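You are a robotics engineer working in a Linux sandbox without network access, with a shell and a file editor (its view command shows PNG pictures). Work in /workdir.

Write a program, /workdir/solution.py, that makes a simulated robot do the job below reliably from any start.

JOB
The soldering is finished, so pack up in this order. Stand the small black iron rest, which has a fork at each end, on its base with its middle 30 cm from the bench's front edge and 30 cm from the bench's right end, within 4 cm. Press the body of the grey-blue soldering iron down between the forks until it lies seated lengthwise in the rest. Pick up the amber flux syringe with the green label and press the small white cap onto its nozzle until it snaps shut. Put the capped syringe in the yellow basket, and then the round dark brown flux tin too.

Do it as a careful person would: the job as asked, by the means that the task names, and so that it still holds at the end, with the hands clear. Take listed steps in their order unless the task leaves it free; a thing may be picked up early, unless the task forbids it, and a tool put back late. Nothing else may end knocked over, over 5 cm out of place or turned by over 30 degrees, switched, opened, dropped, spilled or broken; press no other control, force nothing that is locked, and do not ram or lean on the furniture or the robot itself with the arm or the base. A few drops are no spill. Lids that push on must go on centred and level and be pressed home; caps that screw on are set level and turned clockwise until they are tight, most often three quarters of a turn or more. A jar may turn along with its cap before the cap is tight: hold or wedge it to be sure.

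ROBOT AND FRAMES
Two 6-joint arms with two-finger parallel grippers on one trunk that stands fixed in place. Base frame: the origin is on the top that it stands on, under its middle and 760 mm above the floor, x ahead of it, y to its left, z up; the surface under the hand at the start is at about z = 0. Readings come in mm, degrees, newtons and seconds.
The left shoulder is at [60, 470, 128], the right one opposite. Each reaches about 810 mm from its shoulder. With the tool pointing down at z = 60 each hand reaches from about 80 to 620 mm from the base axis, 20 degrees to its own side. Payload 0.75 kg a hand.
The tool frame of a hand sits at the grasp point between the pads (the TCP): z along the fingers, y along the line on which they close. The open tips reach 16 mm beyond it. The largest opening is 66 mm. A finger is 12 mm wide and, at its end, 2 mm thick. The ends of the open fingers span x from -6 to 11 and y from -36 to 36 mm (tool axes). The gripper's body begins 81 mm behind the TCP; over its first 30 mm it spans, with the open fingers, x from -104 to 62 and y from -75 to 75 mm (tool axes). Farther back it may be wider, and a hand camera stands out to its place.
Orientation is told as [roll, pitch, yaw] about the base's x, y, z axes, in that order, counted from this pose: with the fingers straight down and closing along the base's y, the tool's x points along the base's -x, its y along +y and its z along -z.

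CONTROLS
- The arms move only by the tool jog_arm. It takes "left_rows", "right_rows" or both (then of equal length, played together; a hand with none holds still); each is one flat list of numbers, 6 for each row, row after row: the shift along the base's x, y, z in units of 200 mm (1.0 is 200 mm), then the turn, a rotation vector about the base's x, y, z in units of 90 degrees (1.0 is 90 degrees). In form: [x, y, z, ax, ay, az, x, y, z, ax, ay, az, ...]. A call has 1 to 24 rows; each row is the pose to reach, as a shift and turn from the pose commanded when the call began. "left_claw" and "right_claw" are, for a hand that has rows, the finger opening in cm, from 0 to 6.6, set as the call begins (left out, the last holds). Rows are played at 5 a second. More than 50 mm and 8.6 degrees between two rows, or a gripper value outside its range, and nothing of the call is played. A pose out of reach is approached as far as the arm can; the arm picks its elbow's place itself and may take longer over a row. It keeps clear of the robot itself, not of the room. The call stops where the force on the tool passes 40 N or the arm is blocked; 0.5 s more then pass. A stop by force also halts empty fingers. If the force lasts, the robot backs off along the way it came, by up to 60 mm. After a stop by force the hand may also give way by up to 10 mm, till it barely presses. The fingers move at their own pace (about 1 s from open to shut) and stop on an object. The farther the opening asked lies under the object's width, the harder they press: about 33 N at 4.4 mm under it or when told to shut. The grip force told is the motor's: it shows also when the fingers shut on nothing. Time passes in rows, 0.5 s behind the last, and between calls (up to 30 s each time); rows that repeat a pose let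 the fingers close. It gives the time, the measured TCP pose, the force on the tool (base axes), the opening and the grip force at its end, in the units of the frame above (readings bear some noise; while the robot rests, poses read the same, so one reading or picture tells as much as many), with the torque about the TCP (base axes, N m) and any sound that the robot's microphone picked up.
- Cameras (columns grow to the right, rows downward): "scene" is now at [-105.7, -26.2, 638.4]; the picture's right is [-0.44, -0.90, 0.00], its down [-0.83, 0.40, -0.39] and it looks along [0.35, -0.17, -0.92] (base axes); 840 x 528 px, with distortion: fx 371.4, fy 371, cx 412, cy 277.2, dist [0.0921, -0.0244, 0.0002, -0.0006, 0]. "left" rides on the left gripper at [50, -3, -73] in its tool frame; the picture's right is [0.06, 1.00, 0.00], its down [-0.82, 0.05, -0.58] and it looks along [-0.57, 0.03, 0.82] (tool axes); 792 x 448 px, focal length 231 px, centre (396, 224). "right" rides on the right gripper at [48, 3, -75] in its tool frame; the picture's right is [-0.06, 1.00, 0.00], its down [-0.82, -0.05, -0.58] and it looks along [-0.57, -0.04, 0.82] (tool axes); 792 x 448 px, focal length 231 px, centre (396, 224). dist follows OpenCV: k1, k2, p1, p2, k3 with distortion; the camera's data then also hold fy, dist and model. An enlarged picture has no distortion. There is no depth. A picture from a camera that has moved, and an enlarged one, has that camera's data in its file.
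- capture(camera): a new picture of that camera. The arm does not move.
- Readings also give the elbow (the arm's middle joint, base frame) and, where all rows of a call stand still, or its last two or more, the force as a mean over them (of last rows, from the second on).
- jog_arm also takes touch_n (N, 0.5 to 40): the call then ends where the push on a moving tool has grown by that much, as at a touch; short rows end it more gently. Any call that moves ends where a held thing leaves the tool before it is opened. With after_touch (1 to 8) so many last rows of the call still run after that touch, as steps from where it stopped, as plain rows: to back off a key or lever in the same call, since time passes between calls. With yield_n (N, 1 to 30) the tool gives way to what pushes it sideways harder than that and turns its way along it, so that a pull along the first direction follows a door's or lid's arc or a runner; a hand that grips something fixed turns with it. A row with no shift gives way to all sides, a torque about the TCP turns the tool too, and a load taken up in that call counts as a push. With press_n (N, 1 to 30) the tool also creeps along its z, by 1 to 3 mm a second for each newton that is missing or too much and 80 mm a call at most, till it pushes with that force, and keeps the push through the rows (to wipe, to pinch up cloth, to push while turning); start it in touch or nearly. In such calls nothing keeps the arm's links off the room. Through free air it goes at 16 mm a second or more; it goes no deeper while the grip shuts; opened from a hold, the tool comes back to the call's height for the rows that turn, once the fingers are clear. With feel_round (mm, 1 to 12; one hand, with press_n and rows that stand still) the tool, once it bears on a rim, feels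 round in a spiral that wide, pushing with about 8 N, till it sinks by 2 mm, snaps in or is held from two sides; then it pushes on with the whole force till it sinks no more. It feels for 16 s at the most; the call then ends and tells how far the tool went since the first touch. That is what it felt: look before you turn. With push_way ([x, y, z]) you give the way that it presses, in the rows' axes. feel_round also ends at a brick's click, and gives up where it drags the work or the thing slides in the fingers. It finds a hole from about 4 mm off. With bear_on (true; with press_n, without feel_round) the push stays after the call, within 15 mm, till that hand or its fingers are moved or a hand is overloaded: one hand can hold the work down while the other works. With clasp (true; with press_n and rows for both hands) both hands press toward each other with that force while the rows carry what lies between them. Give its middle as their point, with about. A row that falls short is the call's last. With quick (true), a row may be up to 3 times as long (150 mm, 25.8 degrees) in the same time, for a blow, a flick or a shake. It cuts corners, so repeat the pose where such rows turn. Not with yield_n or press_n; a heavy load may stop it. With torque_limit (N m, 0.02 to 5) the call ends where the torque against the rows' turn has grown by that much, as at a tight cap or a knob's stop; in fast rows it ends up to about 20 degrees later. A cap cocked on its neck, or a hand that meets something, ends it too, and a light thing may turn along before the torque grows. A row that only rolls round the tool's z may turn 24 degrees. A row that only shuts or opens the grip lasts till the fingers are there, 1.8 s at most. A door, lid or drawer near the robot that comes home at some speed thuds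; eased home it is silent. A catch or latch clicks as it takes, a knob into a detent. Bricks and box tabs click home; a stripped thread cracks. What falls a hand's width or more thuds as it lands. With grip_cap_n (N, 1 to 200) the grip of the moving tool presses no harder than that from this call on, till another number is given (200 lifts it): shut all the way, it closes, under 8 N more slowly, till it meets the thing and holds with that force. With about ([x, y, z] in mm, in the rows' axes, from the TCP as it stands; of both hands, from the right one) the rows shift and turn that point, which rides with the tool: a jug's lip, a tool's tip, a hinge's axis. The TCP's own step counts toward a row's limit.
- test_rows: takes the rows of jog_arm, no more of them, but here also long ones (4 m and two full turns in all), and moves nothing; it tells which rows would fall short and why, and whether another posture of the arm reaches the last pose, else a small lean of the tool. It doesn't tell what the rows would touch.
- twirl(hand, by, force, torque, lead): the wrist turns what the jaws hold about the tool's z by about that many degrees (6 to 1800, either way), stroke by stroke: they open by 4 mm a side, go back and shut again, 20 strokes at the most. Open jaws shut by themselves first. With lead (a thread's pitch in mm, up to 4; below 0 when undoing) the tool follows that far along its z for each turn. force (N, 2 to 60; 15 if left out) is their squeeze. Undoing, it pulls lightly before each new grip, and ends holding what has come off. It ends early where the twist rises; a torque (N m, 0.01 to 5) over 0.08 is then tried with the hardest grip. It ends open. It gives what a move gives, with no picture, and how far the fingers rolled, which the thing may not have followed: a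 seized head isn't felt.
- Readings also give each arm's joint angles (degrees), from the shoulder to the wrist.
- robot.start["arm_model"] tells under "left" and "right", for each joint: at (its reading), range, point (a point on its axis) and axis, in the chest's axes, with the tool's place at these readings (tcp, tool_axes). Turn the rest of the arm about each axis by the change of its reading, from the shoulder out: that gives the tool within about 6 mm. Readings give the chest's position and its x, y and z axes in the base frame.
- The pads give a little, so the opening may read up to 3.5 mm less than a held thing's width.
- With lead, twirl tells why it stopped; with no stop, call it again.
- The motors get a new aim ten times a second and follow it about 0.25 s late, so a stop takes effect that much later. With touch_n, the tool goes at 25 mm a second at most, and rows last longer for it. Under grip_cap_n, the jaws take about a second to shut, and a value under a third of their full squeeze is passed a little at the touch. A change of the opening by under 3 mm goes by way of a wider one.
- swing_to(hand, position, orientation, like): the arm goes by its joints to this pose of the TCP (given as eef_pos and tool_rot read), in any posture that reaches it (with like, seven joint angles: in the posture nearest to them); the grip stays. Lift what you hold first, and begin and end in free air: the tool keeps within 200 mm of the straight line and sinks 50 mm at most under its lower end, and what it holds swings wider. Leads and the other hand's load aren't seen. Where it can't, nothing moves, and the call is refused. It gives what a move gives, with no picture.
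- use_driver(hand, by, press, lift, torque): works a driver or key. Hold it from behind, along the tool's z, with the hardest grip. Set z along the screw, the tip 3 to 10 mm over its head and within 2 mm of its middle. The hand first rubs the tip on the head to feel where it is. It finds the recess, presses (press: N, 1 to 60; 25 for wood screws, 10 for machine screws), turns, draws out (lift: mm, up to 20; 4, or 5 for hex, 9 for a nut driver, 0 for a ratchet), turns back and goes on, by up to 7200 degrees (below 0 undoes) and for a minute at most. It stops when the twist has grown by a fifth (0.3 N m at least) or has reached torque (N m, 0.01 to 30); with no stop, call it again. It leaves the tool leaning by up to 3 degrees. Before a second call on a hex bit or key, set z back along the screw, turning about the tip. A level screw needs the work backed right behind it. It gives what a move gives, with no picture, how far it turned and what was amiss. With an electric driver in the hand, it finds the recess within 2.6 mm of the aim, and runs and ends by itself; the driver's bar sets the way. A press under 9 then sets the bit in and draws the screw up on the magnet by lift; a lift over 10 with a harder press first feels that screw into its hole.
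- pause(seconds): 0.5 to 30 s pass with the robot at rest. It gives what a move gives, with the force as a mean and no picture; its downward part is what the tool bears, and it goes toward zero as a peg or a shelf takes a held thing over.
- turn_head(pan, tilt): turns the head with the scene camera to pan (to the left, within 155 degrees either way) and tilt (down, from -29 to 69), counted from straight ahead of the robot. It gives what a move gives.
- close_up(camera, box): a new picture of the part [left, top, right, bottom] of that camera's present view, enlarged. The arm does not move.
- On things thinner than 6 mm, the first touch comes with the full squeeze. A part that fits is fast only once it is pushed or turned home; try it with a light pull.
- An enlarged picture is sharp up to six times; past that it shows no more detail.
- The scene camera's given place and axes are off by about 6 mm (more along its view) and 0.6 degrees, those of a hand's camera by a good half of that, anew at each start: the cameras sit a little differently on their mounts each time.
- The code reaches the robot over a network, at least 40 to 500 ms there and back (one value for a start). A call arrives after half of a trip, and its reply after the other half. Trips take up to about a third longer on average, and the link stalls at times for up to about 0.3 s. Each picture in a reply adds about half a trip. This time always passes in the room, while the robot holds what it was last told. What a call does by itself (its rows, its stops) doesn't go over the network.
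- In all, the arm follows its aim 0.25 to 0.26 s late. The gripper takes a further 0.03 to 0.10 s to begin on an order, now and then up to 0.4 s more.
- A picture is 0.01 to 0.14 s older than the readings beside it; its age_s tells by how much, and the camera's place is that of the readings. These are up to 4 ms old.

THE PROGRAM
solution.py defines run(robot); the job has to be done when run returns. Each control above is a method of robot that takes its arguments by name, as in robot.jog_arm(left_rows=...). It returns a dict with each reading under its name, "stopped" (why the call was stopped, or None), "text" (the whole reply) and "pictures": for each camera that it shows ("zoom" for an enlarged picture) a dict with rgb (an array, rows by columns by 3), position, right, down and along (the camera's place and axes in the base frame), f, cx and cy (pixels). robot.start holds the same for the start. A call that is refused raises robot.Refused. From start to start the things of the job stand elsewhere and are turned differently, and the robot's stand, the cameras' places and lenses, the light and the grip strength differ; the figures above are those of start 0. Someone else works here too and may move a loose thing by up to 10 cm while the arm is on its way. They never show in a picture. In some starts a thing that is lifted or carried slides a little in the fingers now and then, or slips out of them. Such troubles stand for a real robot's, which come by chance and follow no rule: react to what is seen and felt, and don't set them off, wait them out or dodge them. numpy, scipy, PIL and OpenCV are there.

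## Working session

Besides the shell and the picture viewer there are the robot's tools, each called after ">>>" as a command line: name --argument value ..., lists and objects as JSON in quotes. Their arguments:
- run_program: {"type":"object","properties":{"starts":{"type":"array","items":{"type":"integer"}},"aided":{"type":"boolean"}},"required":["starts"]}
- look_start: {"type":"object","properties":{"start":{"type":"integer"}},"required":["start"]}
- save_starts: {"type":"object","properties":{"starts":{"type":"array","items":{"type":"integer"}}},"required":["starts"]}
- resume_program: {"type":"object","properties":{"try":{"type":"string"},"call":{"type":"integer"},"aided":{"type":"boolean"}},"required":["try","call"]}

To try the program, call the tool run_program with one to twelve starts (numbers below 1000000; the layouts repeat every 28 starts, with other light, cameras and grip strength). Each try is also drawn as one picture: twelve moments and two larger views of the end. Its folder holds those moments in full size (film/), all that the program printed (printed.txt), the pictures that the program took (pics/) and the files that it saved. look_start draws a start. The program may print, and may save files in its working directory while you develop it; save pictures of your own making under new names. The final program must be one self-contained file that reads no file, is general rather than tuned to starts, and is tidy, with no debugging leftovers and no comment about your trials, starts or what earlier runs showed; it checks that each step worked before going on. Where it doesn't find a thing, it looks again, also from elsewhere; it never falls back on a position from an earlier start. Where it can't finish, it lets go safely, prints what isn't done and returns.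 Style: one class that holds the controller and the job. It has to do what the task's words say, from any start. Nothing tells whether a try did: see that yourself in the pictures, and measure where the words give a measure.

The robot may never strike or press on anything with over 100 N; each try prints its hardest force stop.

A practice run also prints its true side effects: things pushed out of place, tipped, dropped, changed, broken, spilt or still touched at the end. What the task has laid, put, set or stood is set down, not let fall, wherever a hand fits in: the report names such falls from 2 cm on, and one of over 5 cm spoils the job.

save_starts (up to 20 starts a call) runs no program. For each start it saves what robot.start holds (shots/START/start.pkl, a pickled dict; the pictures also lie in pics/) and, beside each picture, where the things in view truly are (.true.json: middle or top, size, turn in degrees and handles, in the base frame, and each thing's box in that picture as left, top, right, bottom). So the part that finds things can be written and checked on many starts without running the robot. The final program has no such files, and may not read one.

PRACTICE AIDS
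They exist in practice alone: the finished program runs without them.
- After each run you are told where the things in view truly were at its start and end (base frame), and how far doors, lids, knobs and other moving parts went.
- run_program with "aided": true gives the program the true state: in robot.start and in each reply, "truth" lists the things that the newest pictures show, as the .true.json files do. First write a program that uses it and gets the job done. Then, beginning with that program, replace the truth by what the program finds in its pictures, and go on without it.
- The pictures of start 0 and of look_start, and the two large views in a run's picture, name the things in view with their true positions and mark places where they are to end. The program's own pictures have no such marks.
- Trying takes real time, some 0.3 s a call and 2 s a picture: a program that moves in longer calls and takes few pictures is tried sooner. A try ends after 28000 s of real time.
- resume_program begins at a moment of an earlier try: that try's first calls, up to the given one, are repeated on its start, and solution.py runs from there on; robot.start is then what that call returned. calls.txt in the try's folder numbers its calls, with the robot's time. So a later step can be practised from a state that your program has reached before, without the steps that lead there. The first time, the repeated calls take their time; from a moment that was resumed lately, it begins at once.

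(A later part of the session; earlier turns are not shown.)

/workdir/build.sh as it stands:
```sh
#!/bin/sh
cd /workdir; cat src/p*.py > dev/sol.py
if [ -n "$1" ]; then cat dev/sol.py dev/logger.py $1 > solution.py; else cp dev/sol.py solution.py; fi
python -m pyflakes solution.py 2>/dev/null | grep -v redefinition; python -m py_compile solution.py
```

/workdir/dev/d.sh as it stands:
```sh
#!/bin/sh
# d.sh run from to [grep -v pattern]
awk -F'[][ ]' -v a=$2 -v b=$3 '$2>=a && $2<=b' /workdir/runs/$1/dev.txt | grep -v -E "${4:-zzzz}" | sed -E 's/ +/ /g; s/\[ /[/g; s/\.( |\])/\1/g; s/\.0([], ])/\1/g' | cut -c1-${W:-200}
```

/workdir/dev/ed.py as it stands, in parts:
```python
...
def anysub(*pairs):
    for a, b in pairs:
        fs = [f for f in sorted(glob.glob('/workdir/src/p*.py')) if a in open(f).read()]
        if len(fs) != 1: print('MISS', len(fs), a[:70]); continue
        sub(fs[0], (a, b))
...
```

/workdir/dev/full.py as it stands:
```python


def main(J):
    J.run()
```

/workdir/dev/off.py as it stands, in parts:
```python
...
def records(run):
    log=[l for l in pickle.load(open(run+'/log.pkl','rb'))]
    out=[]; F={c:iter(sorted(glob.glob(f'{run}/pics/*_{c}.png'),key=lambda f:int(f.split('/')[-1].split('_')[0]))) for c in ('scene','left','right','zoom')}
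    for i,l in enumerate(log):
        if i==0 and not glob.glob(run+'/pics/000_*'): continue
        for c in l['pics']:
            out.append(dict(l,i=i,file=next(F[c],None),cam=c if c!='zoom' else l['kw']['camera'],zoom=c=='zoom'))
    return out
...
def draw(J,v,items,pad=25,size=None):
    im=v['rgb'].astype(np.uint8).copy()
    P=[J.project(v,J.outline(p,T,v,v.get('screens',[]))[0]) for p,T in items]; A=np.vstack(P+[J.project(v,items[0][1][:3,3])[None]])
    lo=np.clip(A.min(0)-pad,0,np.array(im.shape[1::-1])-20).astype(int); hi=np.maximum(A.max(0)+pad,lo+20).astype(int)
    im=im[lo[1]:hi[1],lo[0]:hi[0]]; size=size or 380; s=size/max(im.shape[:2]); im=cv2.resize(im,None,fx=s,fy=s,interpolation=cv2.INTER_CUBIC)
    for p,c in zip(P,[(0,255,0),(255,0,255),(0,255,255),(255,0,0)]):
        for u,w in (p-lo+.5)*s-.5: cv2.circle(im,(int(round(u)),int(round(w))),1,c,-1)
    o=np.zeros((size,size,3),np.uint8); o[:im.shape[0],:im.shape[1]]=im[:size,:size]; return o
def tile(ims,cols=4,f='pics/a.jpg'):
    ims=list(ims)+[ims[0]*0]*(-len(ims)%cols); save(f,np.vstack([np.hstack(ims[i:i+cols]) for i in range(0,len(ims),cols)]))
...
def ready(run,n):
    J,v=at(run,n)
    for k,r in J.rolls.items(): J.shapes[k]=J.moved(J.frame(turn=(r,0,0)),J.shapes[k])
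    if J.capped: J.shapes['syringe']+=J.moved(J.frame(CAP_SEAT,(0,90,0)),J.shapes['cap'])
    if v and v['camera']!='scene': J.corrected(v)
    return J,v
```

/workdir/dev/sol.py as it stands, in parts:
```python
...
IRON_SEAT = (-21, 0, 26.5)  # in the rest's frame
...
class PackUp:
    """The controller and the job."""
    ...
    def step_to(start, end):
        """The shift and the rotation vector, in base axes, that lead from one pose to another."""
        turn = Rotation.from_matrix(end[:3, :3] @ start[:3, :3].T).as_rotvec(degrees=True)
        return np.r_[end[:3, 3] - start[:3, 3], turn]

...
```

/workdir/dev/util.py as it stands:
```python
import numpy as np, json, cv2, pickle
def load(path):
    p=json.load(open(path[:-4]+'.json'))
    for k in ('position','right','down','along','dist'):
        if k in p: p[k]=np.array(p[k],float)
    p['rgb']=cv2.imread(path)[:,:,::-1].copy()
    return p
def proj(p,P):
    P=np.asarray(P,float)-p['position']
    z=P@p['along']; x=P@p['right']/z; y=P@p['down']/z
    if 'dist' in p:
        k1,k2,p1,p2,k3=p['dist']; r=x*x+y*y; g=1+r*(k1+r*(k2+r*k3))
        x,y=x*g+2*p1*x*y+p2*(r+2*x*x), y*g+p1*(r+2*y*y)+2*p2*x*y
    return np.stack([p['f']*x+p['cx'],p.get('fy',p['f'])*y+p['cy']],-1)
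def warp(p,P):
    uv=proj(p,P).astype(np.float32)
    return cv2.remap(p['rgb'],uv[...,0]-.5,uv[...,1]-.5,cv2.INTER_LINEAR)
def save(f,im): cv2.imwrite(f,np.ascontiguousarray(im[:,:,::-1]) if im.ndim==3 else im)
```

```bash
cd /workdir; W=150 dev/d.sh 046_start196 45 95 'register|travel' | grep -v cap | head -40; echo; W=170 dev/d.sh 046_start192 150 262 'register|confirm' | tail -62; ls runs/046_start196/film
```

```text
[45 t63] fit load rest q (18, 0.68, 0.68, 0.67) at [365 -120 17] moved [-0.2 -0.3 -0.1 -0.1 -0.3 -0 ]
[48 t70] fit load rest q (18, 0.63, 0.64, 0.64) at [240 -224 23] moved [0.4 -0.2 0.3 0 0.3 0.1]
[49 t75] slide right [-1 0.8 -14.3] left [0.2 0.3 -2.7 -0 0.3 -0.1] F [1.9, 0.7, 4.3] 
[50 t77] slide right [0.2 0.3 -11.7] left [0.6 -0.1 -0.9 -0.1 0.3 -0 ] F [2.1, 4.8, 9.3] 
[53 t82] claw right 28 -> 27.6 0 at [212.9 -198.7 5.4]
[54 t85] slide right [0 0 45] left [0.9 -1.6 -0.4 -0 -0.1 -0.2] F [-0.9, -1.6, -7.9] 
[55 t85] fit place rest q (0.63,) at [238 -223 1] moved [0 0.2 0.7 -0.1 0.1 0.3]
[56 t87] claw right 33 -> 32.7 0.3 at [212.1 -196.9 51.5]
[58 t90] fit place iron q (0.86,) at [37 -254 8] moved [-0.2 1.2 -0.6 -0.1 -0 0 ]
[59 t93] slide right [-0.1 -0 -25 ] left [0.6 1.2 0.6 -0 -0.2 0 ] F [0.7, 1.3, 7.7] 
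[60 t93] fit place iron q (0.8,) at [37 -253 7] moved [-0.3 1.5 -0.9 -0.1 0 0 ]
[61 t96] slide right [0.5 2.5 -21.9] left [-0.1 1.4 -0.4 -0.1 0.1 -0.2] F [0, 0.7, 7] 
[62 t98] claw right 0 -> 19.2 26.2 at [35.8 -245.2 1.4]
[63 t100] slide right [0 0 22] left [0.7 1 0.9 0.5 0.1 -0.1] F [-0.3, 0.3, -12.8] 
[64 t100] fit load iron q (18, 0.72, 0.74, 0.69) at [36 -252 28] moved [-0.2 1.5 -0.4 -0.4 0.8 0 ]
[68 t108] fit load iron q (18, 0.72, 0.74, 0.72) at [251 -234 53] moved [-1.3 1.1 -3 0.8 0.6 -0.1]
[68 t108] fit place rest q (0.66,) at [238 -222 -2] moved [-0.2 0.4 -3 0.1 0 -0.7]
[69 t112] slide right [2.8 -2.8 -11.4] left [-1.3 2.5 1 0.6 -0.2 -0.6] F [3.9, 1.9, 4.5] 
[70 t114] slide right [-1.3 2.5 1 ] left [1.6 -1 -0.9 -0.2 -0.1 0.5] F [8.4, 10.7, -3.8] 
[71 t116] slide right [1.6 -1 -0.9] left [0.7 -0.2 -0.4 0 0.3 -0 ] F [0.4, -2.4, 3.3] 
[72 t116] fit load iron q (18, 0.68, 0.71, 0.7) at [252 -236 42] moved [-1.1 0.7 -1 0.1 -0.1 0.1]
[72 t116] fit place rest q (0.61,) at [238 -222 0] moved [-0.2 0.2 2.4 0.1 0.2 0.4]
[73 t120] slide right [1.5 -0.8 -2.2] left [-0 -1.1 -0.1 -0.2 -0.1 -0.4] F [-7.2, -6.7, 0] 
[74 t122] slide right [-0 -1.1 -0.1] left [0.3 1.1 0.3 0.4 -0.1 -0.5] F [3.8, 4.8, -1.6] 
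[75 t123] slide right [0.3 1.1 0.3] left [0.1 1.2 0.3 0.3 -0 0.5] F [3.5, 3.3, -5.2] 
[76 t125] slide right [0.1 1.2 0.3] left [-0.1 -0.7 0.2 -0.2 0 0.4] F [5.3, 5, -5.7] 
[77 t128] slide right [-0.1 -0.7 -13.8] left [-1.5 0.4 0.4 -0.4 0.2 -0.2] F [0.8, 1.8, 5.5] 
[80 t132] claw right 33 -> 33.3 0.1 at [250.8 -237.3 20.5]
[81 t135] slide right [0 0 45] left [0.2 -1.1 -0.6 0.1 -0.2 0 ] F [0.4, 0.6, -9.6] 
[82 t135] fit place iron q (0.67,) at [256 -242 23] moved [3 -2.8 1.1 -0.2 -0.2 0.3]
[84 t138] claw right 33 -> 33.3 0 at [251.3 -235.9 67.5]
[88 t148] slide right [-0 -1.2 -23.7] left [0.7 0.2 0.2 0 0 -0.1] F [1.8, 2.2, 6.4] 
[90 t151] slide right [0.4 0.4 -21.7] left [0.1 0 0.5 0 0.1 0.1] F [1.1, 2.6, 6.4] 
[91 t152] claw right 0 -> 11.4 26.1 at [221 -101.3 2.2]
[92 t155] slide right [0 0 22] left [0.7 0.5 1 0.2 -0.2 -0 ] F [-0.2, -0.3, -9.6] 

[167 t391] slide right [0 0 45] left [-0.4 -3.3 -10.7 -1.4 -0 0.1] F [-1.5, -14.9, -9.2] 
[169 t398] travel right [230 -360 178.2] rpy[-180 0 -147] q [33 -29 124 0 85 -0] left [0 1.9 0.5 0.7 -0.1 -0 ]
[169 t398] deepest syringe 318 30 [246.4 109 73.8] rpy[-168 -20 180] [265.9 107.1 59.7]
[175 t438] travel left [180.6 109.4 187.8] rpy[-168 -20 180] q [58 3 95 23 83 57] left [-0.6 -0.4 0 -0.2 0.1 0 ]
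[176 t438] fit load syringe q (18, 0.52, 0.55, 0.54) at [200 110 174] moved [-2 0.1 0.6 0.2 2.5 -0.4]
[178 t438] fit place basket q (0.57,) at [275 69 0] moved [-0.1 -0.1 0 0 0 -0.2]
[178 t438] deepest syringe 18 30 [250.6 124.9 70.8] rpy[180 -10 165] [269.5 119.5 60.3]
[179 t446] travel left [184.8 125.5 184.8] rpy[180 -10 165] q [65 6 88 8 92 50] left [1.1 0.6 0.2 -0.1 -0.3 -0 ]
[180 t448] slide left [10.9 0.5 -16.9] left [0.3 -0.3 -0.6 0.3 -0 0.2] F [-0.1, -1.8, 6.1] 
[181 t451] slide left [33.2 -0.5 -57.6] left [0 -0.4 0.3 -0.1 0.3 -0 ] F [0.8, -1.6, 6.2] 
[182 t454] slide left [16.5 -0.5 -28.2] left [0.5 0.2 0.5 0.1 -0.3 -0.5] F [-0.9, 0.2, 4] 
[183 t456] slide left [7.1 0.2 -10.9] left [-0.1 0.2 -0.5 0.3 -0.1 0.1] F [-1, 0, 4.1] 
[184 t458] claw left 23 -> 22.8 0.2 at [250.8 124.8 71.3]
[185 t463] slide left [-66 0.7 113.5] left [0.5 1 -0.2 -0.1 -0.2 0.6] F [1.2, -0.2, -9] 
[186 t465] claw left 66 -> 66 0 at [184.2 124.3 186.2]
[187 t469] travel left [230 360 178.2] rpy[180 0 147] q [33 -29 124 -0 85 -0] left [0.7 -1.8 0.1 -0.2 -0.8 -0.2]
[190 t473] travel left [254.9 178.7 184 ] rpy[180 20 105] q [52 -14 112 9 63 -26] left [-0.5 1.4 1.2 0.4 -0.6 -0.1]
[191 t473] yellow 2 [15828 12612] 12378
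[191 t473] stowed syringe [270.9 116 42.7] rpy[-3 -49.2 177.5]
[192 t485] travel left [230 360 178.2] rpy[180 0 147] q [33 -29 124 -0 85 -0] left [1.1 -1.7 -0.7 -0.4 -0.1 0.6]
[193 t487] claw right 66 -> 66 0.1 at [229.5 -363.6 178.7]
[194 t492] travel right [89.2 -126.1 46.2] rpy[180 0 180] q [85 6 116 0 58 85] left [-0.5 1.5 0.3 1 0.6 -0.2]
[195 t492] fit place tin q (0.84,) at [89 -126 5] moved [-0.4 0.2 0.3 0 0.1 0 ]
[196 t495] slide right [-0.3 0.5 -22.8] left [0.2 0.4 -0.6 -0.1 0 0.1] F [0.1, 4.3, 5.2] 
[197 t495] fit place tin q (0.82,) at [89 -126 5] moved [0.2 -0.3 -0.3 0 0.1 -0 ]
[198 t499] slide right [0.4 0.2 -22.5] left [-0.1 -0.8 1.3 -0.3 0.1 0 ] F [-0.3, 3.5, 6.3] 
[199 t501] slide right [-0.1 -0.8 1.3] left [0.3 1.1 -0.6 0.7 -0.1 0 ] F [-0.9, -4.5, -6.1] 
[200 t502] claw right 0 -> 51.8 26 at [88.4 -126.8 2.2]
[201 t504] slide right [0 0 22] left [-0.9 -3.3 -0.5 -0.6 0.1 -0 ] F [-1.3, -0.9, -9.2] 
[202 t504] fit load tin q (18, 0.87, 0.87, 0.83) at [90 -124 27] moved [0.2 -0.9 -0.6 -0.1 -0.4 -0.3]
[204 t512] claw left 30 -> 30 0.1 at [227 363.2 178.1]
[207 t520] travel right [15 -120 40] rpy[-180 44.7 -160 ] q [122 15 119 -48 67 130] left [0.6 -0.6 -0.6 -0.4 0 -0.5]
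[210 t529] travel left [51.7 -106.1 84.1] rpy[-135.4 -0.7 110.8] q [76 44 59 46 77 -4] left [1 -2.8 0.7 -0.5 -0.1 0.1]
[211 t529] fit load tin q (18, 0.8, 0.8, 0.79) at [17 -120 39] moved [2.8 0.8 -1.9 0.5 -0.7 -0.2]
[213 t535] slide left [-23 -14.5 -32.7] left [0 2.9 -1.9 0.8 -0 -0.1] F [0.8, 1.5, 2.7] 
[214 t537] slide left [0 2.9 -1.9] left [0.5 -1.8 0.8 -0.3 0.1 0.4] F [0.8, -4.3, 1.1] 
[215 t539] slide left [0.5 -1.8 0.8] left [0.5 -2.8 3.8 -0.7 -0.2 0 ] F [-0.2, -5.7, -1.6] 
[216 t541] slide left [0.5 -2.8 3.8] left [0.5 -1.3 1.1 -0.3 -0.2 0 ] F [-0.4, 3.3, -4.6] 
[217 t543] claw left 0 -> 9 27.5 at [23 -117 51.2]
[218 t545] claw right 66 -> 65.8 0.1 at [15.9 -120 38.6]
[219 t547] slide right [-29.8 -11.1 31.8] left [0.7 1.1 0.9 0.3 0.1 0.4] F [2.7, -0.1, -8.6] 
[223 t564] travel right [230 -360 178.2] rpy[-180 0 -147] q [33 -29 124 0 85 -0] left [0.5 -0.3 0.3 -0.1 0.2 0.4]
[223 t564] deepest tin 316 15 [260.9 146.8 62.4] rpy[180 -10 15] [265.1 143.8 48.8]
[226 t588] travel left [230.4 147.1 176.4] rpy[180 -10 15] q [69 0 97 -10 82 -95] left [0.8 0.5 1.3 0.2 -0.2 0.4]
[227 t588] fit load tin q (6, 0.56, 0.66, 0.66) at [236 149 160] moved [2.1 4.6 -0.9 -0.2 -1 2.2]
[229 t588] fit place basket q (0.51,) at [275 69 0] moved [-0.1 0.1 0 0 0 -0.1]
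[229 t588] deepest tin 32 15 [259.9 142.9 65.9] rpy[180 0 15] [263.7 143.8 50.5]
[230 t593] travel left [229.4 143.2 179.9] rpy[180 0 15] q [63 2 94 0 84 -102] left [0.4 -0.5 -0.4 0.2 -0.2 -0.2]
[231 t596] slide left [5 -0.5 -17.5] left [-0.9 -0.2 -0.8 -0.1 0.1 0.2] F [-0.7, -0.1, 4.6] 
[232 t599] slide left [14.4 -0.3 -57.8] left [0.3 -0.7 -1.6 0.4 0.3 -0.2] F [0.9, -2.2, 8.2] 
[233 t601] slide left [7.9 -0.8 -30.1] left [0.8 0.6 0.7 0 0.1 0 ] F [0.2, -2.4, 6.3] 
[234 t604] slide left [3.8 0.6 -10.7] left [-2.4 -0.3 -4 0.3 -0 -0.1] F [1.9, -2.1, 11.9] 
[235 t606] claw left 16 -> 15.8 0.1 at [263 143.3 69.8]
[236 t610] slide left [-33.6 -0.1 110 ] left [1.6 -0.8 4.8 -0.5 -0.4 0.2] F [2.2, -0.4, -7.7] 
[237 t612] claw left 66 -> 66 0.1 at [227.3 144 176.9]
[239 t619] travel left [230 360 178.2] rpy[180 0 147] q [33 -29 124 -0 85 -0] left [3.2 0.1 0.3 -1 -0.9 0.3]
[242 t624] travel left [254.7 178.7 184 ] rpy[180 20 105] q [52 -14 112 9 63 -26] left [-2.5 -0.2 -0.1 0.4 -0.3 -0.4]
[243 t624] yellow 2 [13524 11808] 13412
[244 t628] travel left [230 360 178.2] rpy[180 0 147] q [33 -29 124 -0 85 -0] left [1.3 0 -1.7 -0.7 0.2 0.7]
[245 t630] slide right [1.9 0.6 -0 ] left [-0.2 1.9 -0.2 0.2 -0.2 -0 ] F [-6.3, -4.4, -6.6] 
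[246 t632] slide left [1.5 -0.4 -1.4] left [0.3 -0.7 0.8 0 -0 -0.2] F [-0.2, -0.4, 6.2] 
[248 t632] fit spot True basket q (4, 0.64, 0.64, 0.64) at [271 69 0]
00_0s.png
01_16s.png
02_34s.png
03_75s.png
04_122s.png
05_184s.png
06_284s.png
07_369s.png
08_447s.png
09_462s.png
10_472s.png
11_482s.png
```

```bash
cd /workdir && grep -n "confirm\|spot" runs/046_start196/dev.txt | tail -4 | cut -c1-150; cat > dev/t.py <<'E'
from off import *
ims=[]
J,v=ready('046_start196',82); ims.append(draw(J,v,[(J.shapes['iron'],J.places['iron'])],size=560))
for r in records('/workdir/runs/046_start196')[-8:]:
    if r['zoom']:
        J,v=ready('046_start196',r['i']); print(r['i']); im=v['rgb'].astype(np.uint8); ims.append(cv2.resize(im,(560,560)))
tile(ims[:3],3)
E
python dev/t.py
```

```text
6:[23 t10]   fit spot True cap q (4, 0.88, 0.88, 0.88) at [ 221. -101.    6.]
149:[210 t460]   fit spot True basket q (4, 0.65, 0.66, 0.66) at [275. 120.   0.]
150:[212 t460]   fit confirm True iron q (0.85,) at [ 259. -245.   23.] moved [ 3.8 -2.7  0.   0.   0.   0. ]
151:[214 t460]   fit confirm True rest q (0.77,) at [ 238. -223.    0.] moved [ 0.6 -0.9 -0.  -0.   0.  -0.2]
214
```

View /workdir/pics/a.jpg

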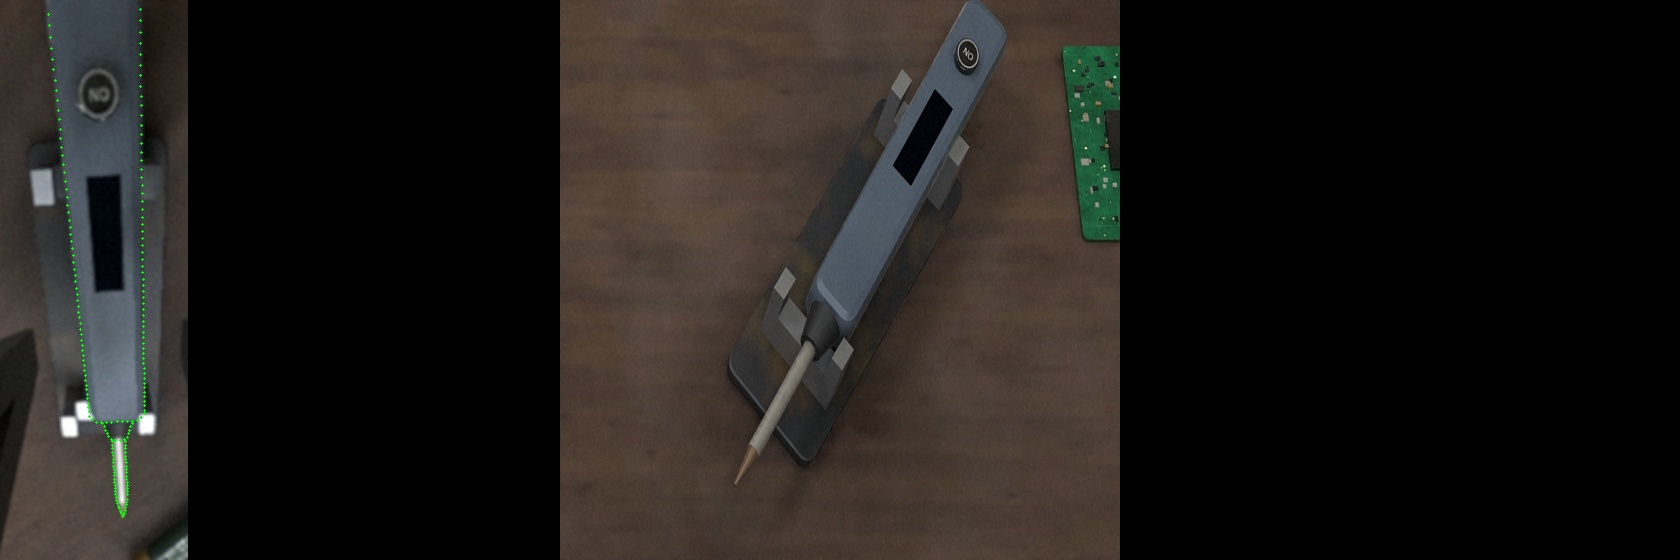

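```bash
cd /workdir && ./build.sh && cat > dev/t.py <<'E'
from off import *
rows=[]
for run in sorted(glob.glob('runs/04[236]_*')+glob.glob('runs/038_*')):
    log=pickle.load(open(run+'/log.pkl','rb')); seq=[]
    for l in log:
        p=l['mind']['places']
        if 'rest' in p and 'iron' in p:
            d=(inv(p['rest'])@p['iron'])[:3,3]-IRON_SEAT
            if norm(d)<20 and (not seq or abs(seq[-1][0]-d[0])>1e-6): seq.append(d)
    if seq: rows.append((run[5:],round(seq[0][0],1),round(seq[-1][0],1),round(seq[0][2],1)))
a=np.array([r[1:] for r in rows]); print(len(a),a.mean(0),a.std(0),a.min(0),a.max(0)); print([r for r in rows if max(abs(r[1]),abs(r[2]))>3.5])
E
python dev/t.py
```

```text
48 [-0.05 -0.25 -1.33] [1.03 2.4  1.34] [-2.9 -9.3 -4.9] [2.3 3.6 1.9]
[('042_start161', np.float64(-0.7), np.float64(-4.8), np.float64(-2.8)), ('042_start174', np.float64(2.3), np.float64(3.6), np.float64(-1.4)), ('043_start178', np.float64(-2.6), np.float64(-3.8), np.float64(-1.9)), ('046_start191', np.float64(-1.3), np.float64(-6.4), np.float64(-0.3)), ('046_start196', np.float64(-1.7), np.float64(-9.3), np.float64(-4.9))]
```

```bash
cd /workdir && cat > dev/x.py <<'E'
from ed import *
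anysub(("IRON_SEAT = (-21, 0, 26.5)", "IRON_SEAT = (-18, 0, 26.5)"), ("< (15, 3.5, 4, 10, 4, 4)", "< (8, 3.5, 4, 10, 4, 4)"))
E
python dev/x.py; cat > dev/t.py <<'E'
from off import *
for run in ['runs/046_start196']:
    log=pickle.load(open(run+'/log.pkl','rb')); last=None
    for i,l in enumerate(log):
        p=l['mind']['places']
        if 'rest' in p and 'iron' in p:
            d=PackUp.step_to(np.eye(4),inv(p['rest'])@p['iron']).round(1)
            if last is None or (d!=last).any(): print(i,d); last=d
E
python dev/t.py; sed -n 1,200p runs/046_start196/printed.txt; W=170 dev/d.sh 046_start192 140 168 'register|confirm'
```

```text
20 [291.5 205.    8.5   0.    0.  -70.4]
40 [290.7 205.1   8.5   0.   -0.  -70.3]
42 [291.5 204.5   8.8   0.2   0.1 -70.5]
53 [125.6 160.1   9.2   0.2   0.1 -40.4]
56 [126.4 159.6   8.1   0.1   0.1 -40.7]
59 [127.3 158.8   7.5   0.1   0.2 -40.7]
61 [128.6 157.9   6.6   0.2   0.2 -40.7]
80 [-22.7   2.9  21.6   0.5   0.3   0.8]
83 [-26.8   2.8  22.7   0.5   0.6   1.1]
215 [-30.3   1.9  22.7   0.5   0.6   1.3]
[140 t324] slide left [0 0 22] left [-1.4 0.4 0.5 -0.3 -0.2 0.3] F [-1.3, -0.5, -8.9] 
[141 t324] fit load syringe q (18, 0.68, 0.69, 0.54) at [16 226 29] moved [0.2 -0.4 -0.3 -0.8 -0.8 0.2]
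[146 t344] travel left [92.7 52.3 86.8] rpy[-179.2 -59.2 -46.1] q [109 8 130 -85 51 -52] left [0.5 0.2 -0.9 0.1 -0.1 -0 ]
[147 t344] fit load syringe q (18, 0.57, 0.63, 0.58) at [88 57 64] moved [-0.2 1.3 -1 -0.1 -1.1 -0.3]
[148 t349] slide left [2.4 -1.2 -12.7] left [-0.5 0.7 0.1 -0 0.1 0 ] F [-2.5, -1.4, 5.2] 
[149 t352] slide left [-0.5 0.7 -8.9] left [-0.2 1.5 -1.7 0.2 0.2 0.1] F [-0.1, -2.3, 7.7] 
[155 t372] travel right [91 52.5 120.3] rpy[180 0 -45.2] q [87 36 53 0 90 -48] left [-1.7 0.6 -1.2 0 0.3 -0.2]
[157 t376] slide right [-0.9 2.5 -21.1] left [1.3 -0.4 0.5 0.3 -0.1 -0.2] F [0.9, 4.1, 6.2] 
[161 t376] fit over nozzle syringe q (0.65,) at [90 54 43] moved [-0.9 0.7 -0.6 2 2 -0 ]
[161 t376] fit over nozzle cap q (0.77, 0.67, 0.85) at [90 54 100] moved [0 -0.8 -2 0 0 0 ]
[162 t380] slide right [1.6 -1.4 -4.1] left [0.5 -0.9 -0.9 -0.3 0.1 0 ] F [1.8, 26.5, 3] 
[164 t384] slide right [0.8 -0.5 -3.1] left [0.9 0.3 1.7 -0.1 -0.2 0.1] F [0.5, -12.7, 0.5] 
[165 t386] jog_arm TEXT ['the right tool went since the first touch: [-0.1, 0.6, -0.8]', 'heard: snap', 'stopped in row 6 (right hand): it sank and bears again, or is hel
[166 t388] claw right 33 -> 33.5 0.1 at [91.6 52.4 88.5]
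[167 t391] slide right [0 0 45] left [-0.4 -3.3 -10.7 -1.4 -0 0.1] F [-1.5, -14.9, -9.2] 
```

```bash
cd /workdir && ./build.sh dev/full.py
```

```text
(no output)
```

>>> run_program --starts '[200,201,202,203,204,205,206,207,208,209,210,211]'

```text
start 200: the program ran to its end; ended at 632 s after 266 calls; force stops 0; side effects: none; picture: runs/047_start200/film.png
truly, at the start (base frame, mm): soldering iron rest middle [315.0, -252.0, 14.0], turned -57.0 degrees; repair bench top [294.0, 117.0, 0.0], turned -90.0 degrees; cordless soldering iron middle [62.0, -297.0, 9.0], turned -87.0 degrees; iron rest top [318.0, -257.0, 18.0], turned -57.0 degrees; flux syringe middle [121.0, -166.0, 9.0], turned -81.0 degrees; yellow basket middle [275.0, 120.0, 47.0], turned -90.0 degrees; burnt flux tin middle [34.0, 91.0, 5.0], turned 162.0 degrees; yellow tester screwdriver middle [408.0, 471.0, 9.0], turned 40.0 degrees; power bank button middle [364.0, -395.0, 19.0], slid to -0.0 (shut 0.0, open 2.0); green precision screwdriver middle [475.0, 421.0, 10.0], turned -6.0 degrees; charging board middle [280.0, -370.0, 3.0], turned -90.0 degrees; black SIM tray middle [461.0, 480.0, 3.0], turned 118.0 degrees; blue rear housing middle [426.0, 590.0, 10.0], turned 48.0 degrees; long tweezers middle [294.0, 196.0, 98.0], turned -92.0 degrees; red opened phone middle [260.0, 300.0, 4.0], turned 0.0 degrees; yellow precision screwdriver middle [471.0, 465.0, 10.0], turned -156.0 degrees
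truly, at the end (base frame, mm): soldering iron rest middle [238.0, -222.0, 14.0], turned -55.0 degrees; repair bench top [294.0, 117.0, 0.0], turned -90.0 degrees; cordless soldering iron middle [246.0, -232.0, 27.0], turned -55.0 degrees; iron rest top [241.0, -227.0, 18.0], turned -55.0 degrees; flux syringe middle [259.0, 131.0, 26.0], turned -121.0 degrees; yellow basket middle [274.0, 120.0, 47.0], turned -90.0 degrees; burnt flux tin middle [280.0, 189.0, 29.0], turned -169.0 degrees; charging board middle [280.0, -370.0, 3.0], turned -90.0 degrees; red opened phone middle [260.0, 300.0, 4.0], turned 0.0 degrees; long tweezers middle [293.0, 196.0, 98.0], turned -91.0 degrees; power bank button middle [364.0, -395.0, 19.0], slid to -0.0 (shut 0.0, open 2.0); soldering iron power button middle [207.0, -176.0, 36.0], slid to -0.0 (shut 0.0, open 2.0); yellow tester screwdriver middle [408.0, 471.0, 9.0], turned 40.0 degrees; dark rubber block middle [276.0, 116.0, 101.0], turned -87.0 degrees; charger power button middle [427.0, -282.0, 25.0], slid to -0.0 (shut 0.0, open 2.0); blue pry tool middle [255.0, 144.0, 9.0], turned -88.0 degrees
truly, parts that move: power bank button slides from 0 (shut) to 2 (open) mm: -0 at the start, -0 to -0 on the way, -0 at the end; charger power button slides from 0 (shut) to 2 (open) mm: -0 at the start, -0 to -0 on the way, -0 at the end; left phone screw turns from 0 (shut) to 1080 (open) degrees: 1080 at the start, 1080 to 1080 on the way, 1080 at the end; soldering iron power button slides from 0 (shut) to 2 (open) mm: -0 at the start, -0 to -0 on the way, -0 at the end; hot plate dial turns from -50 (shut) to 50 (open) degrees: -50 at the start, -50 to -50 on the way, -50 at the end; charger lid turns from 0 (shut) to 105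 (open) degrees: -0 at the start, -0 to -0 on the way, -0 at the end; hot plate power button slides from 0 (shut) to 2 (open) mm: -0 at the start, -0 to -0 on the way, -0 at the end
Looking again, because the right arm was stopped in row 9 (right hand): the held thing left the tool; the commanded pose is now the measured one

start 201: the program ran to its end; ended at 762 s after 360 calls; force stops 0; side effects: none; picture: runs/047_start201/film.png
truly, at the start (base frame, mm): soldering iron rest middle [230.0, -236.0, 14.0], turned 88.0 degrees; repair bench top [194.0, 17.0, 0.0], turned -90.0 degrees; cordless soldering iron middle [-85.0, -354.0, 9.0], turned 14.0 degrees; iron rest top [230.0, -230.0, 18.0], turned 88.0 degrees; flux syringe middle [21.0, -266.0, 9.0], turned -81.0 degrees; yellow basket middle [175.0, 20.0, 47.0], turned -90.0 degrees; burnt flux tin middle [-93.0, -105.0, 5.0], turned 144.0 degrees; blue rear housing middle [326.0, 490.0, 10.0], turned 48.0 degrees; charger power button middle [327.0, -382.0, 25.0], slid to -0.0 (shut 0.0, open 2.0); charger lid middle [386.0, -349.0, 33.0], turned to -0.0 degrees (shut 0.0, open 105.0); black and silver mid-frame middle [400.0, 469.0, 5.0], turned -26.0 degrees; yellow tester screwdriver middle [308.0, 371.0, 9.0], turned 40.0 degrees; yellow precision screwdriver middle [371.0, 365.0, 10.0], turned -156.0 degrees; black SIM tray middle [361.0, 380.0, 3.0], turned 118.0 degrees; olive circuit board middle [354.0, 575.0, 4.0], turned 18.0 degrees; battery charger middle [375.0, -350.0, 14.0], turned -90.0 degrees
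truly, at the end (base frame, mm): soldering iron rest middle [140.0, -322.0, 14.0], turned -47.0 degrees; repair bench top [194.0, 17.0, 0.0], turned -90.0 degrees; cordless soldering iron middle [148.0, -331.0, 27.0], turned -47.0 degrees; iron rest top [144.0, -327.0, 18.0], turned -47.0 degrees; flux syringe middle [170.0, 53.0, 37.0], turned 171.0 degrees; yellow basket middle [175.0, 20.0, 47.0], turned -90.0 degrees; burnt flux tin middle [185.0, 85.0, 29.0], turned 178.0 degrees; yellow tester screwdriver middle [308.0, 371.0, 9.0], turned 40.0 degrees; charger power button middle [327.0, -382.0, 25.0], slid to -0.0 (shut 0.0, open 2.0); soldering iron power button middle [103.0, -281.0, 36.0], slid to -0.0 (shut 0.0, open 2.0); green precision screwdriver middle [375.0, 321.0, 10.0], turned -6.0 degrees; power bank button middle [264.0, -495.0, 19.0], slid to -0.0 (shut 0.0, open 2.0); charger lid middle [386.0, -349.0, 33.0], turned to -0.0 degrees (shut 0.0, open 105.0); charging board middle [180.0, -470.0, 3.0], turned -90.0 degrees; black SIM tray middle [361.0, 380.0, 3.0], turned 118.0 degrees; battery charger middle [375.0, -350.0, 14.0], turned -90.0 degrees
truly, parts that move: charger power button slides from 0 (shut) to 2 (open) mm: -0 at the start, -0 to -0 on the way, -0 at the end; charger lid turns from 0 (shut) to 105 (open) degrees: -0 at the start, -0 to -0 on the way, -0 at the end; hot plate dial turns from -50 (shut) to 50 (open) degrees: -50 at the start, -50 to -50 on the way, -50 at the end; power bank button slides from 0 (shut) to 2 (open) mm: -0 at the start, -0 to -0 on the way, -0 at the end; soldering iron power button slides from 0 (shut) to 2 (open) mm: -0 at the start, -0 to -0 on the way, -0 at the end; left phone screw turns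 from 0 (shut) to 1080 (open) degrees: 1080 at the start, 1080 to 1080 on the way, 1080 at the end; hot plate power button slides from 0 (shut) to 2 (open) mm: -0 at the start, -0 to -0 on the way, -0 at the end
Looking again, because the iron is not where it was
Looking again, because the left arm was stopped in row 8 (left hand): the held thing left the tool; the commanded pose is now the measured one

start 202: the program ran to its end; ended at 514 s after 227 calls; force stops 0; side effects: none; picture: runs/047_start202/film.png
truly, at the start (base frame, mm): soldering iron rest middle [365.0, -101.0, 14.0], turned -138.0 degrees; cordless soldering iron middle [110.0, -303.0, 9.0], turned -90.0 degrees; iron rest top [361.0, -105.0, 18.0], turned -138.0 degrees; flux syringe middle [121.0, -166.0, 9.0], turned -81.0 degrees; yellow basket middle [274.0, 120.0, 47.0], turned -90.0 degrees; burnt flux tin middle [146.0, -30.0, 5.0], turned -56.0 degrees; yellow tester screwdriver middle [408.0, 471.0, 9.0], turned 40.0 degrees; power bank button middle [364.0, -395.0, 19.0], slid to -0.0 (shut 0.0, open 2.0); green precision screwdriver middle [475.0, 421.0, 10.0], turned -6.0 degrees; yellow precision screwdriver middle [471.0, 465.0, 10.0], turned -156.0 degrees; black SIM tray middle [461.0, 480.0, 3.0], turned 118.0 degrees; charging board middle [280.0, -370.0, 3.0], turned -90.0 degrees; thin grey flex strip middle [470.0, 400.0, 3.0], turned -16.0 degrees; blue rear housing middle [426.0, 590.0, 10.0], turned 48.0 degrees; silver SIM tray middle [512.0, 438.0, 3.0], turned -134.0 degrees; blue repair mat middle [499.0, 474.0, 5.0], turned -90.0 degrees
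truly, at the end (base frame, mm): soldering iron rest middle [239.0, -223.0, 14.0], turned -139.0 degrees; repair bench top [294.0, 118.0, 0.0], turned -90.0 degrees; cordless soldering iron middle [229.0, -234.0, 27.0], turned -139.0 degrees; iron rest top [234.0, -227.0, 18.0], turned -139.0 degrees; flux syringe middle [270.0, 145.0, 37.0], turned -169.0 degrees; yellow basket middle [275.0, 120.0, 47.0], turned -90.0 degrees; burnt flux tin middle [281.0, 194.0, 30.0], turned 10.0 degrees; charging board middle [280.0, -370.0, 3.0], turned -90.0 degrees; red opened phone middle [260.0, 300.0, 4.0], turned 0.0 degrees; long tweezers middle [294.0, 196.0, 98.0], turned -92.0 degrees; power bank button middle [364.0, -395.0, 19.0], slid to -0.0 (shut 0.0, open 2.0); soldering iron power button middle [280.0, -189.0, 36.0], slid to -0.0 (shut 0.0, open 2.0); syringe cap middle [232.0, 137.0, 67.0], turned -79.0 degrees; yellow tester screwdriver middle [408.0, 471.0, 9.0], turned 40.0 degrees; dark rubber block middle [276.0, 116.0, 101.0], turned -87.0 degrees; blue pry tool middle [255.0, 144.0, 9.0], turned -90.0 degrees
truly, parts that move: power bank button slides from 0 (shut) to 2 (open) mm: -0 at the start, -0 to -0 on the way, -0 at the end; soldering iron power button slides from 0 (shut) to 2 (open) mm: -0 at the start, -0 to -0 on the way, -0 at the end; hot plate dial turns from -50 (shut) to 50 (open) degrees: -50 at the start, -50 to -50 on the way, -50 at the end; charger power button slides from 0 (shut) to 2 (open) mm: -0 at the start, -0 to -0 on the way, -0 at the end; hot plate power button slides from 0 (shut) to 2 (open) mm: -0 at the start, -0 to -0 on the way, -0 at the end; charger lid turns from 0 (shut) to 105 (open) degrees: -0 at the start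, -0 to -0 on the way, -0 at the end

start 203: the program ran to its end; ended at 633 s after 253 calls; force stops 0; side effects: none; picture: runs/047_start203/film.png
truly, at the start (base frame, mm): soldering iron rest middle [346.0, -171.0, 14.0], turned 83.0 degrees; cordless soldering iron middle [-8.0, -247.0, 9.0], turned -106.0 degrees; iron rest top [347.0, -165.0, 18.0], turned 83.0 degrees; flux syringe middle [121.0, -166.0, 9.0], turned -81.0 degrees; yellow basket middle [274.0, 120.0, 47.0], turned -90.0 degrees; burnt flux tin middle [52.0, -96.0, 5.0], turned 156.0 degrees; yellow tester screwdriver middle [408.0, 471.0, 9.0], turned 40.0 degrees; power bank button middle [364.0, -395.0, 19.0], slid to -0.0 (shut 0.0, open 2.0); green precision screwdriver middle [475.0, 421.0, 10.0], turned -6.0 degrees; charging board middle [280.0, -370.0, 3.0], turned -90.0 degrees; yellow precision screwdriver middle [471.0, 465.0, 10.0], turned -156.0 degrees; black SIM tray middle [461.0, 480.0, 3.0], turned 118.0 degrees; thin grey flex strip middle [470.0, 400.0, 3.0], turned -16.0 degrees; charger power button middle [427.0, -282.0, 25.0], slid to -0.0 (shut 0.0, open 2.0); blue rear housing middle [426.0, 590.0, 10.0], turned 48.0 degrees; silver SIM tray middle [512.0, 438.0, 3.0], turned -134.0 degrees
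truly, at the end (base frame, mm): soldering iron rest middle [235.0, -222.0, 14.0], turned 68.0 degrees; repair bench top [294.0, 118.0, 0.0], turned -90.0 degrees; cordless soldering iron middle [239.0, -214.0, 27.0], turned 68.0 degrees; iron rest top [237.0, -216.0, 18.0], turned 68.0 degrees; flux syringe middle [272.0, 150.0, 15.0], turned 151.0 degrees; yellow basket middle [274.0, 120.0, 47.0], turned -90.0 degrees; burnt flux tin middle [279.0, 197.0, 29.0], turned 11.0 degrees; soldering iron power button middle [214.0, -277.0, 36.0], slid to -0.0 (shut 0.0, open 2.0); red opened phone middle [260.0, 300.0, 4.0], turned 0.0 degrees; charging board middle [280.0, -370.0, 3.0], turned -90.0 degrees; long tweezers middle [294.0, 196.0, 98.0], turned -92.0 degrees; yellow tester screwdriver middle [408.0, 471.0, 9.0], turned 40.0 degrees; dark rubber block middle [276.0, 115.0, 101.0], turned -87.0 degrees; blue pry tool middle [247.0, 146.0, 9.0], turned -93.0 degrees; charger power button middle [427.0, -282.0, 25.0], slid to -0.0 (shut 0.0, open 2.0); wireless power bank middle [445.0, -370.0, 9.0], turned -90.0 degrees
truly, parts that move: power bank button slides from 0 (shut) to 2 (open) mm: -0 at the start, -0 to -0 on the way, -0 at the end; charger power button slides from 0 (shut) to 2 (open) mm: -0 at the start, -0 to -0 on the way, -0 at the end; soldering iron power button slides from 0 (shut) to 2 (open) mm: -0 at the start, -0 to -0 on the way, -0 at the end; charger lid turns from 0 (shut) to 105 (open) degrees: -0 at the start, -0 to -0 on the way, -0 at the end; hot plate dial turns from -50 (shut) to 50 (open) degrees: -50 at the start, -50 to -50 on the way, -50 at the end; hot plate power button slides from 0 (shut) to 2 (open) mm: -0 at the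 start, -0 to -0 on the way, -0 at the end; left phone screw turns from 0 (shut) to 1080 (open) degrees: 1080 at the start, 1080 to 1080 on the way, 1080 at the end
Looking again, because the tin is not where it was

start 204: the program ran to its end; ended at 583 s after 252 calls; force stops 0; side effects: none; picture: runs/047_start204/film.png
truly, at the start (base frame, mm): soldering iron rest middle [296.0, -154.0, 14.0], turned 5.0 degrees; repair bench top [294.0, 67.0, 0.0], turned -90.0 degrees; cordless soldering iron middle [81.0, -313.0, 9.0], turned -18.0 degrees; iron rest top [302.0, -153.0, 18.0], turned 5.0 degrees; flux syringe middle [121.0, -216.0, 9.0], turned -81.0 degrees; yellow basket middle [275.0, 70.0, 47.0], turned -90.0 degrees; burnt flux tin middle [130.0, -64.0, 5.0], turned 16.0 degrees; yellow tester screwdriver middle [408.0, 421.0, 9.0], turned 40.0 degrees; blue rear housing middle [426.0, 540.0, 10.0], turned 48.0 degrees; black SIM tray middle [461.0, 430.0, 3.0], turned 118.0 degrees; green precision screwdriver middle [475.0, 371.0, 10.0], turned -6.0 degrees; charger power button middle [427.0, -332.0, 25.0], slid to -0.0 (shut 0.0, open 2.0); charging board middle [280.0, -420.0, 3.0], turned -90.0 degrees; yellow precision screwdriver middle [471.0, 415.0, 10.0], turned -156.0 degrees; power bank button middle [364.0, -445.0, 19.0], slid to -0.0 (shut 0.0, open 2.0); black and silver mid-frame middle [500.0, 519.0, 5.0], turned -26.0 degrees
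truly, at the end (base frame, mm): soldering iron rest middle [237.0, -272.0, 14.0], turned 19.0 degrees; repair bench top [294.0, 67.0, 0.0], turned -90.0 degrees; cordless soldering iron middle [249.0, -270.0, 27.0], turned 19.0 degrees; iron rest top [243.0, -270.0, 18.0], turned 19.0 degrees; flux syringe middle [270.0, 122.0, 37.0], turned -179.0 degrees; yellow basket middle [275.0, 70.0, 47.0], turned -90.0 degrees; burnt flux tin middle [282.0, 89.0, 30.0], turned 173.0 degrees; soldering iron power button middle [185.0, -292.0, 36.0], slid to -0.0 (shut 0.0, open 2.0); charging board middle [280.0, -420.0, 3.0], turned -90.0 degrees; red opened phone middle [260.0, 250.0, 4.0], turned 0.0 degrees; power bank button middle [364.0, -445.0, 19.0], slid to -0.0 (shut 0.0, open 2.0); yellow tester screwdriver middle [408.0, 421.0, 9.0], turned 40.0 degrees; long tweezers middle [294.0, 146.0, 98.0], turned -92.0 degrees; charger power button middle [427.0, -332.0, 25.0], slid to -0.0 (shut 0.0, open 2.0); syringe cap middle [232.0, 122.0, 68.0], turned -69.0 degrees; wireless power bank middle [445.0, -420.0, 9.0], turned -90.0 degrees
truly, parts that move: charger power button slides from 0 (shut) to 2 (open) mm: -0 at the start, -0 to -0 on the way, -0 at the end; power bank button slides from 0 (shut) to 2 (open) mm: -0 at the start, -0 to -0 on the way, -0 at the end; hot plate power button slides from 0 (shut) to 2 (open) mm: -0 at the start, -0 to -0 on the way, -0 at the end; soldering iron power button slides from 0 (shut) to 2 (open) mm: -0 at the start, -0 to -0 on the way, -0 at the end; hot plate dial turns from -50 (shut) to 50 (open) degrees: -50 at the start, -50 to -50 on the way, -50 at the end; charger lid turns from 0 (shut) to 105 (open) degrees: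 -0 at the start, -0 to -0 on the way, -0 at the end

start 205: the program ran to its end; ended at 550 s after 236 calls; force stops 0; side effects: none; picture: runs/047_start205/film.png
truly, at the start (base frame, mm): soldering iron rest middle [291.0, -154.0, 14.0], turned -70.0 degrees; repair bench top [294.0, 118.0, 0.0], turned -90.0 degrees; cordless soldering iron middle [50.0, -263.0, 9.0], turned 108.0 degrees; iron rest top [293.0, -160.0, 18.0], turned -70.0 degrees; flux syringe middle [121.0, -166.0, 9.0], turned -81.0 degrees; yellow basket middle [274.0, 120.0, 47.0], turned -90.0 degrees; burnt flux tin middle [93.0, 63.0, 5.0], turned 83.0 degrees; yellow tester screwdriver middle [408.0, 471.0, 9.0], turned 40.0 degrees; charging board middle [280.0, -370.0, 3.0], turned -90.0 degrees; power bank button middle [364.0, -395.0, 19.0], slid to -0.0 (shut 0.0, open 2.0); green precision screwdriver middle [475.0, 421.0, 10.0], turned -6.0 degrees; black SIM tray middle [461.0, 480.0, 3.0], turned 118.0 degrees; blue rear housing middle [426.0, 590.0, 10.0], turned 48.0 degrees; long tweezers middle [294.0, 196.0, 98.0], turned -92.0 degrees; yellow precision screwdriver middle [471.0, 465.0, 10.0], turned -156.0 degrees; red opened phone middle [260.0, 300.0, 4.0], turned 0.0 degrees
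truly, at the end (base frame, mm): soldering iron rest middle [237.0, -221.0, 14.0], turned -72.0 degrees; repair bench top [294.0, 118.0, 0.0], turned -90.0 degrees; cordless soldering iron middle [240.0, -235.0, 27.0], turned -73.0 degrees; iron rest top [239.0, -227.0, 18.0], turned -72.0 degrees; flux syringe middle [272.0, 148.0, 20.0], turned 177.0 degrees; yellow basket middle [275.0, 120.0, 47.0], turned -90.0 degrees; burnt flux tin middle [281.0, 196.0, 29.0], turned 12.0 degrees; charging board middle [280.0, -370.0, 3.0], turned -90.0 degrees; red opened phone middle [260.0, 300.0, 4.0], turned 0.0 degrees; long tweezers middle [294.0, 196.0, 98.0], turned -92.0 degrees; power bank button middle [364.0, -395.0, 19.0], slid to -0.0 (shut 0.0, open 2.0); soldering iron power button middle [220.0, -170.0, 36.0], slid to -0.0 (shut 0.0, open 2.0); yellow tester screwdriver middle [408.0, 471.0, 9.0], turned 40.0 degrees; dark rubber block middle [277.0, 115.0, 101.0], turned -88.0 degrees; blue pry tool middle [255.0, 144.0, 9.0], turned -90.0 degrees; charger power button middle [427.0, -282.0, 25.0], slid to -0.0 (shut 0.0, open 2.0)
truly, parts that move: power bank button slides from 0 (shut) to 2 (open) mm: -0 at the start, -0 to -0 on the way, -0 at the end; charger power button slides from 0 (shut) to 2 (open) mm: -0 at the start, -0 to -0 on the way, -0 at the end; left phone screw turns from 0 (shut) to 1080 (open) degrees: 1080 at the start, 1080 to 1080 on the way, 1080 at the end; soldering iron power button slides from 0 (shut) to 2 (open) mm: -0 at the start, -0 to -0 on the way, -0 at the end; hot plate dial turns from -50 (shut) to 50 (open) degrees: -50 at the start, -50 to -50 on the way, -50 at the end; charger lid turns from 0 (shut) to 105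 (open) degrees: -0 at the start, -0 to -0 on the way, -0 at the end; hot plate power button slides from 0 (shut) to 2 (open) mm: -0 at the start, -0 to -0 on the way, -0 at the end

start 206: the program ran to its end; ended at 550 s after 228 calls; force stops 0; side effects: none; picture: runs/047_start206/film.png
truly, at the start (base frame, mm): soldering iron rest middle [350.0, -171.0, 14.0], turned 70.0 degrees; cordless soldering iron middle [-7.0, -208.0, 9.0], turned 103.0 degrees; iron rest top [352.0, -165.0, 18.0], turned 70.0 degrees; flux syringe middle [121.0, -166.0, 9.0], turned -81.0 degrees; yellow basket middle [275.0, 120.0, 47.0], turned -90.0 degrees; burnt flux tin middle [125.0, 84.0, 5.0], turned 52.0 degrees; power bank button middle [364.0, -395.0, 19.0], slid to -0.0 (shut 0.0, open 2.0); yellow tester screwdriver middle [408.0, 471.0, 9.0], turned 40.0 degrees; green precision screwdriver middle [475.0, 421.0, 10.0], turned -6.0 degrees; yellow precision screwdriver middle [471.0, 465.0, 10.0], turned -156.0 degrees; black SIM tray middle [461.0, 480.0, 3.0], turned 118.0 degrees; charging board middle [280.0, -370.0, 3.0], turned -90.0 degrees; charger power button middle [427.0, -282.0, 25.0], slid to -0.0 (shut 0.0, open 2.0); thin grey flex strip middle [470.0, 400.0, 3.0], turned -16.0 degrees; blue rear housing middle [426.0, 590.0, 10.0], turned 48.0 degrees; silver SIM tray middle [512.0, 437.0, 3.0], turned -134.0 degrees
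truly, at the end (base frame, mm): soldering iron rest middle [236.0, -222.0, 14.0], turned 70.0 degrees; repair bench top [294.0, 117.0, 0.0], turned -90.0 degrees; cordless soldering iron middle [239.0, -214.0, 27.0], turned 71.0 degrees; iron rest top [238.0, -217.0, 18.0], turned 70.0 degrees; flux syringe middle [270.0, 143.0, 37.0], turned -170.0 degrees; yellow basket middle [275.0, 120.0, 47.0], turned -90.0 degrees; burnt flux tin middle [282.0, 181.0, 30.0], turned -173.0 degrees; soldering iron power button middle [216.0, -277.0, 36.0], slid to -0.0 (shut 0.0, open 2.0); red opened phone middle [260.0, 300.0, 4.0], turned 0.0 degrees; charging board middle [280.0, -370.0, 3.0], turned -90.0 degrees; long tweezers middle [294.0, 196.0, 98.0], turned -92.0 degrees; power bank button middle [364.0, -395.0, 19.0], slid to -0.0 (shut 0.0, open 2.0); syringe cap middle [232.0, 135.0, 67.0], turned 100.0 degrees; yellow tester screwdriver middle [408.0, 471.0, 9.0], turned 40.0 degrees; dark rubber block middle [276.0, 116.0, 101.0], turned -87.0 degrees; blue pry tool middle [255.0, 144.0, 9.0], turned -90.0 degrees
truly, parts that move: power bank button slides from 0 (shut) to 2 (open) mm: -0 at the start, -0 to -0 on the way, -0 at the end; charger power button slides from 0 (shut) to 2 (open) mm: -0 at the start, -0 to -0 on the way, -0 at the end; soldering iron power button slides from 0 (shut) to 2 (open) mm: -0 at the start, -0 to -0 on the way, -0 at the end; charger lid turns from 0 (shut) to 105 (open) degrees: -0 at the start, -0 to -0 on the way, -0 at the end; hot plate dial turns from -50 (shut) to 50 (open) degrees: -50 at the start, -50 to -50 on the way, -50 at the end; hot plate power button slides from 0 (shut) to 2 (open) mm: -0 at the start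, -0 to -0 on the way, -0 at the end; right phone screw turns from 0 (shut) to 1080 (open) degrees: 1080 at the start, 1080 to 1080 on the way, 1080 at the end

start 207: the program ran to its end; ended at 672 s after 275 calls; force stops 0; side effects: none; picture: runs/047_start207/film.png
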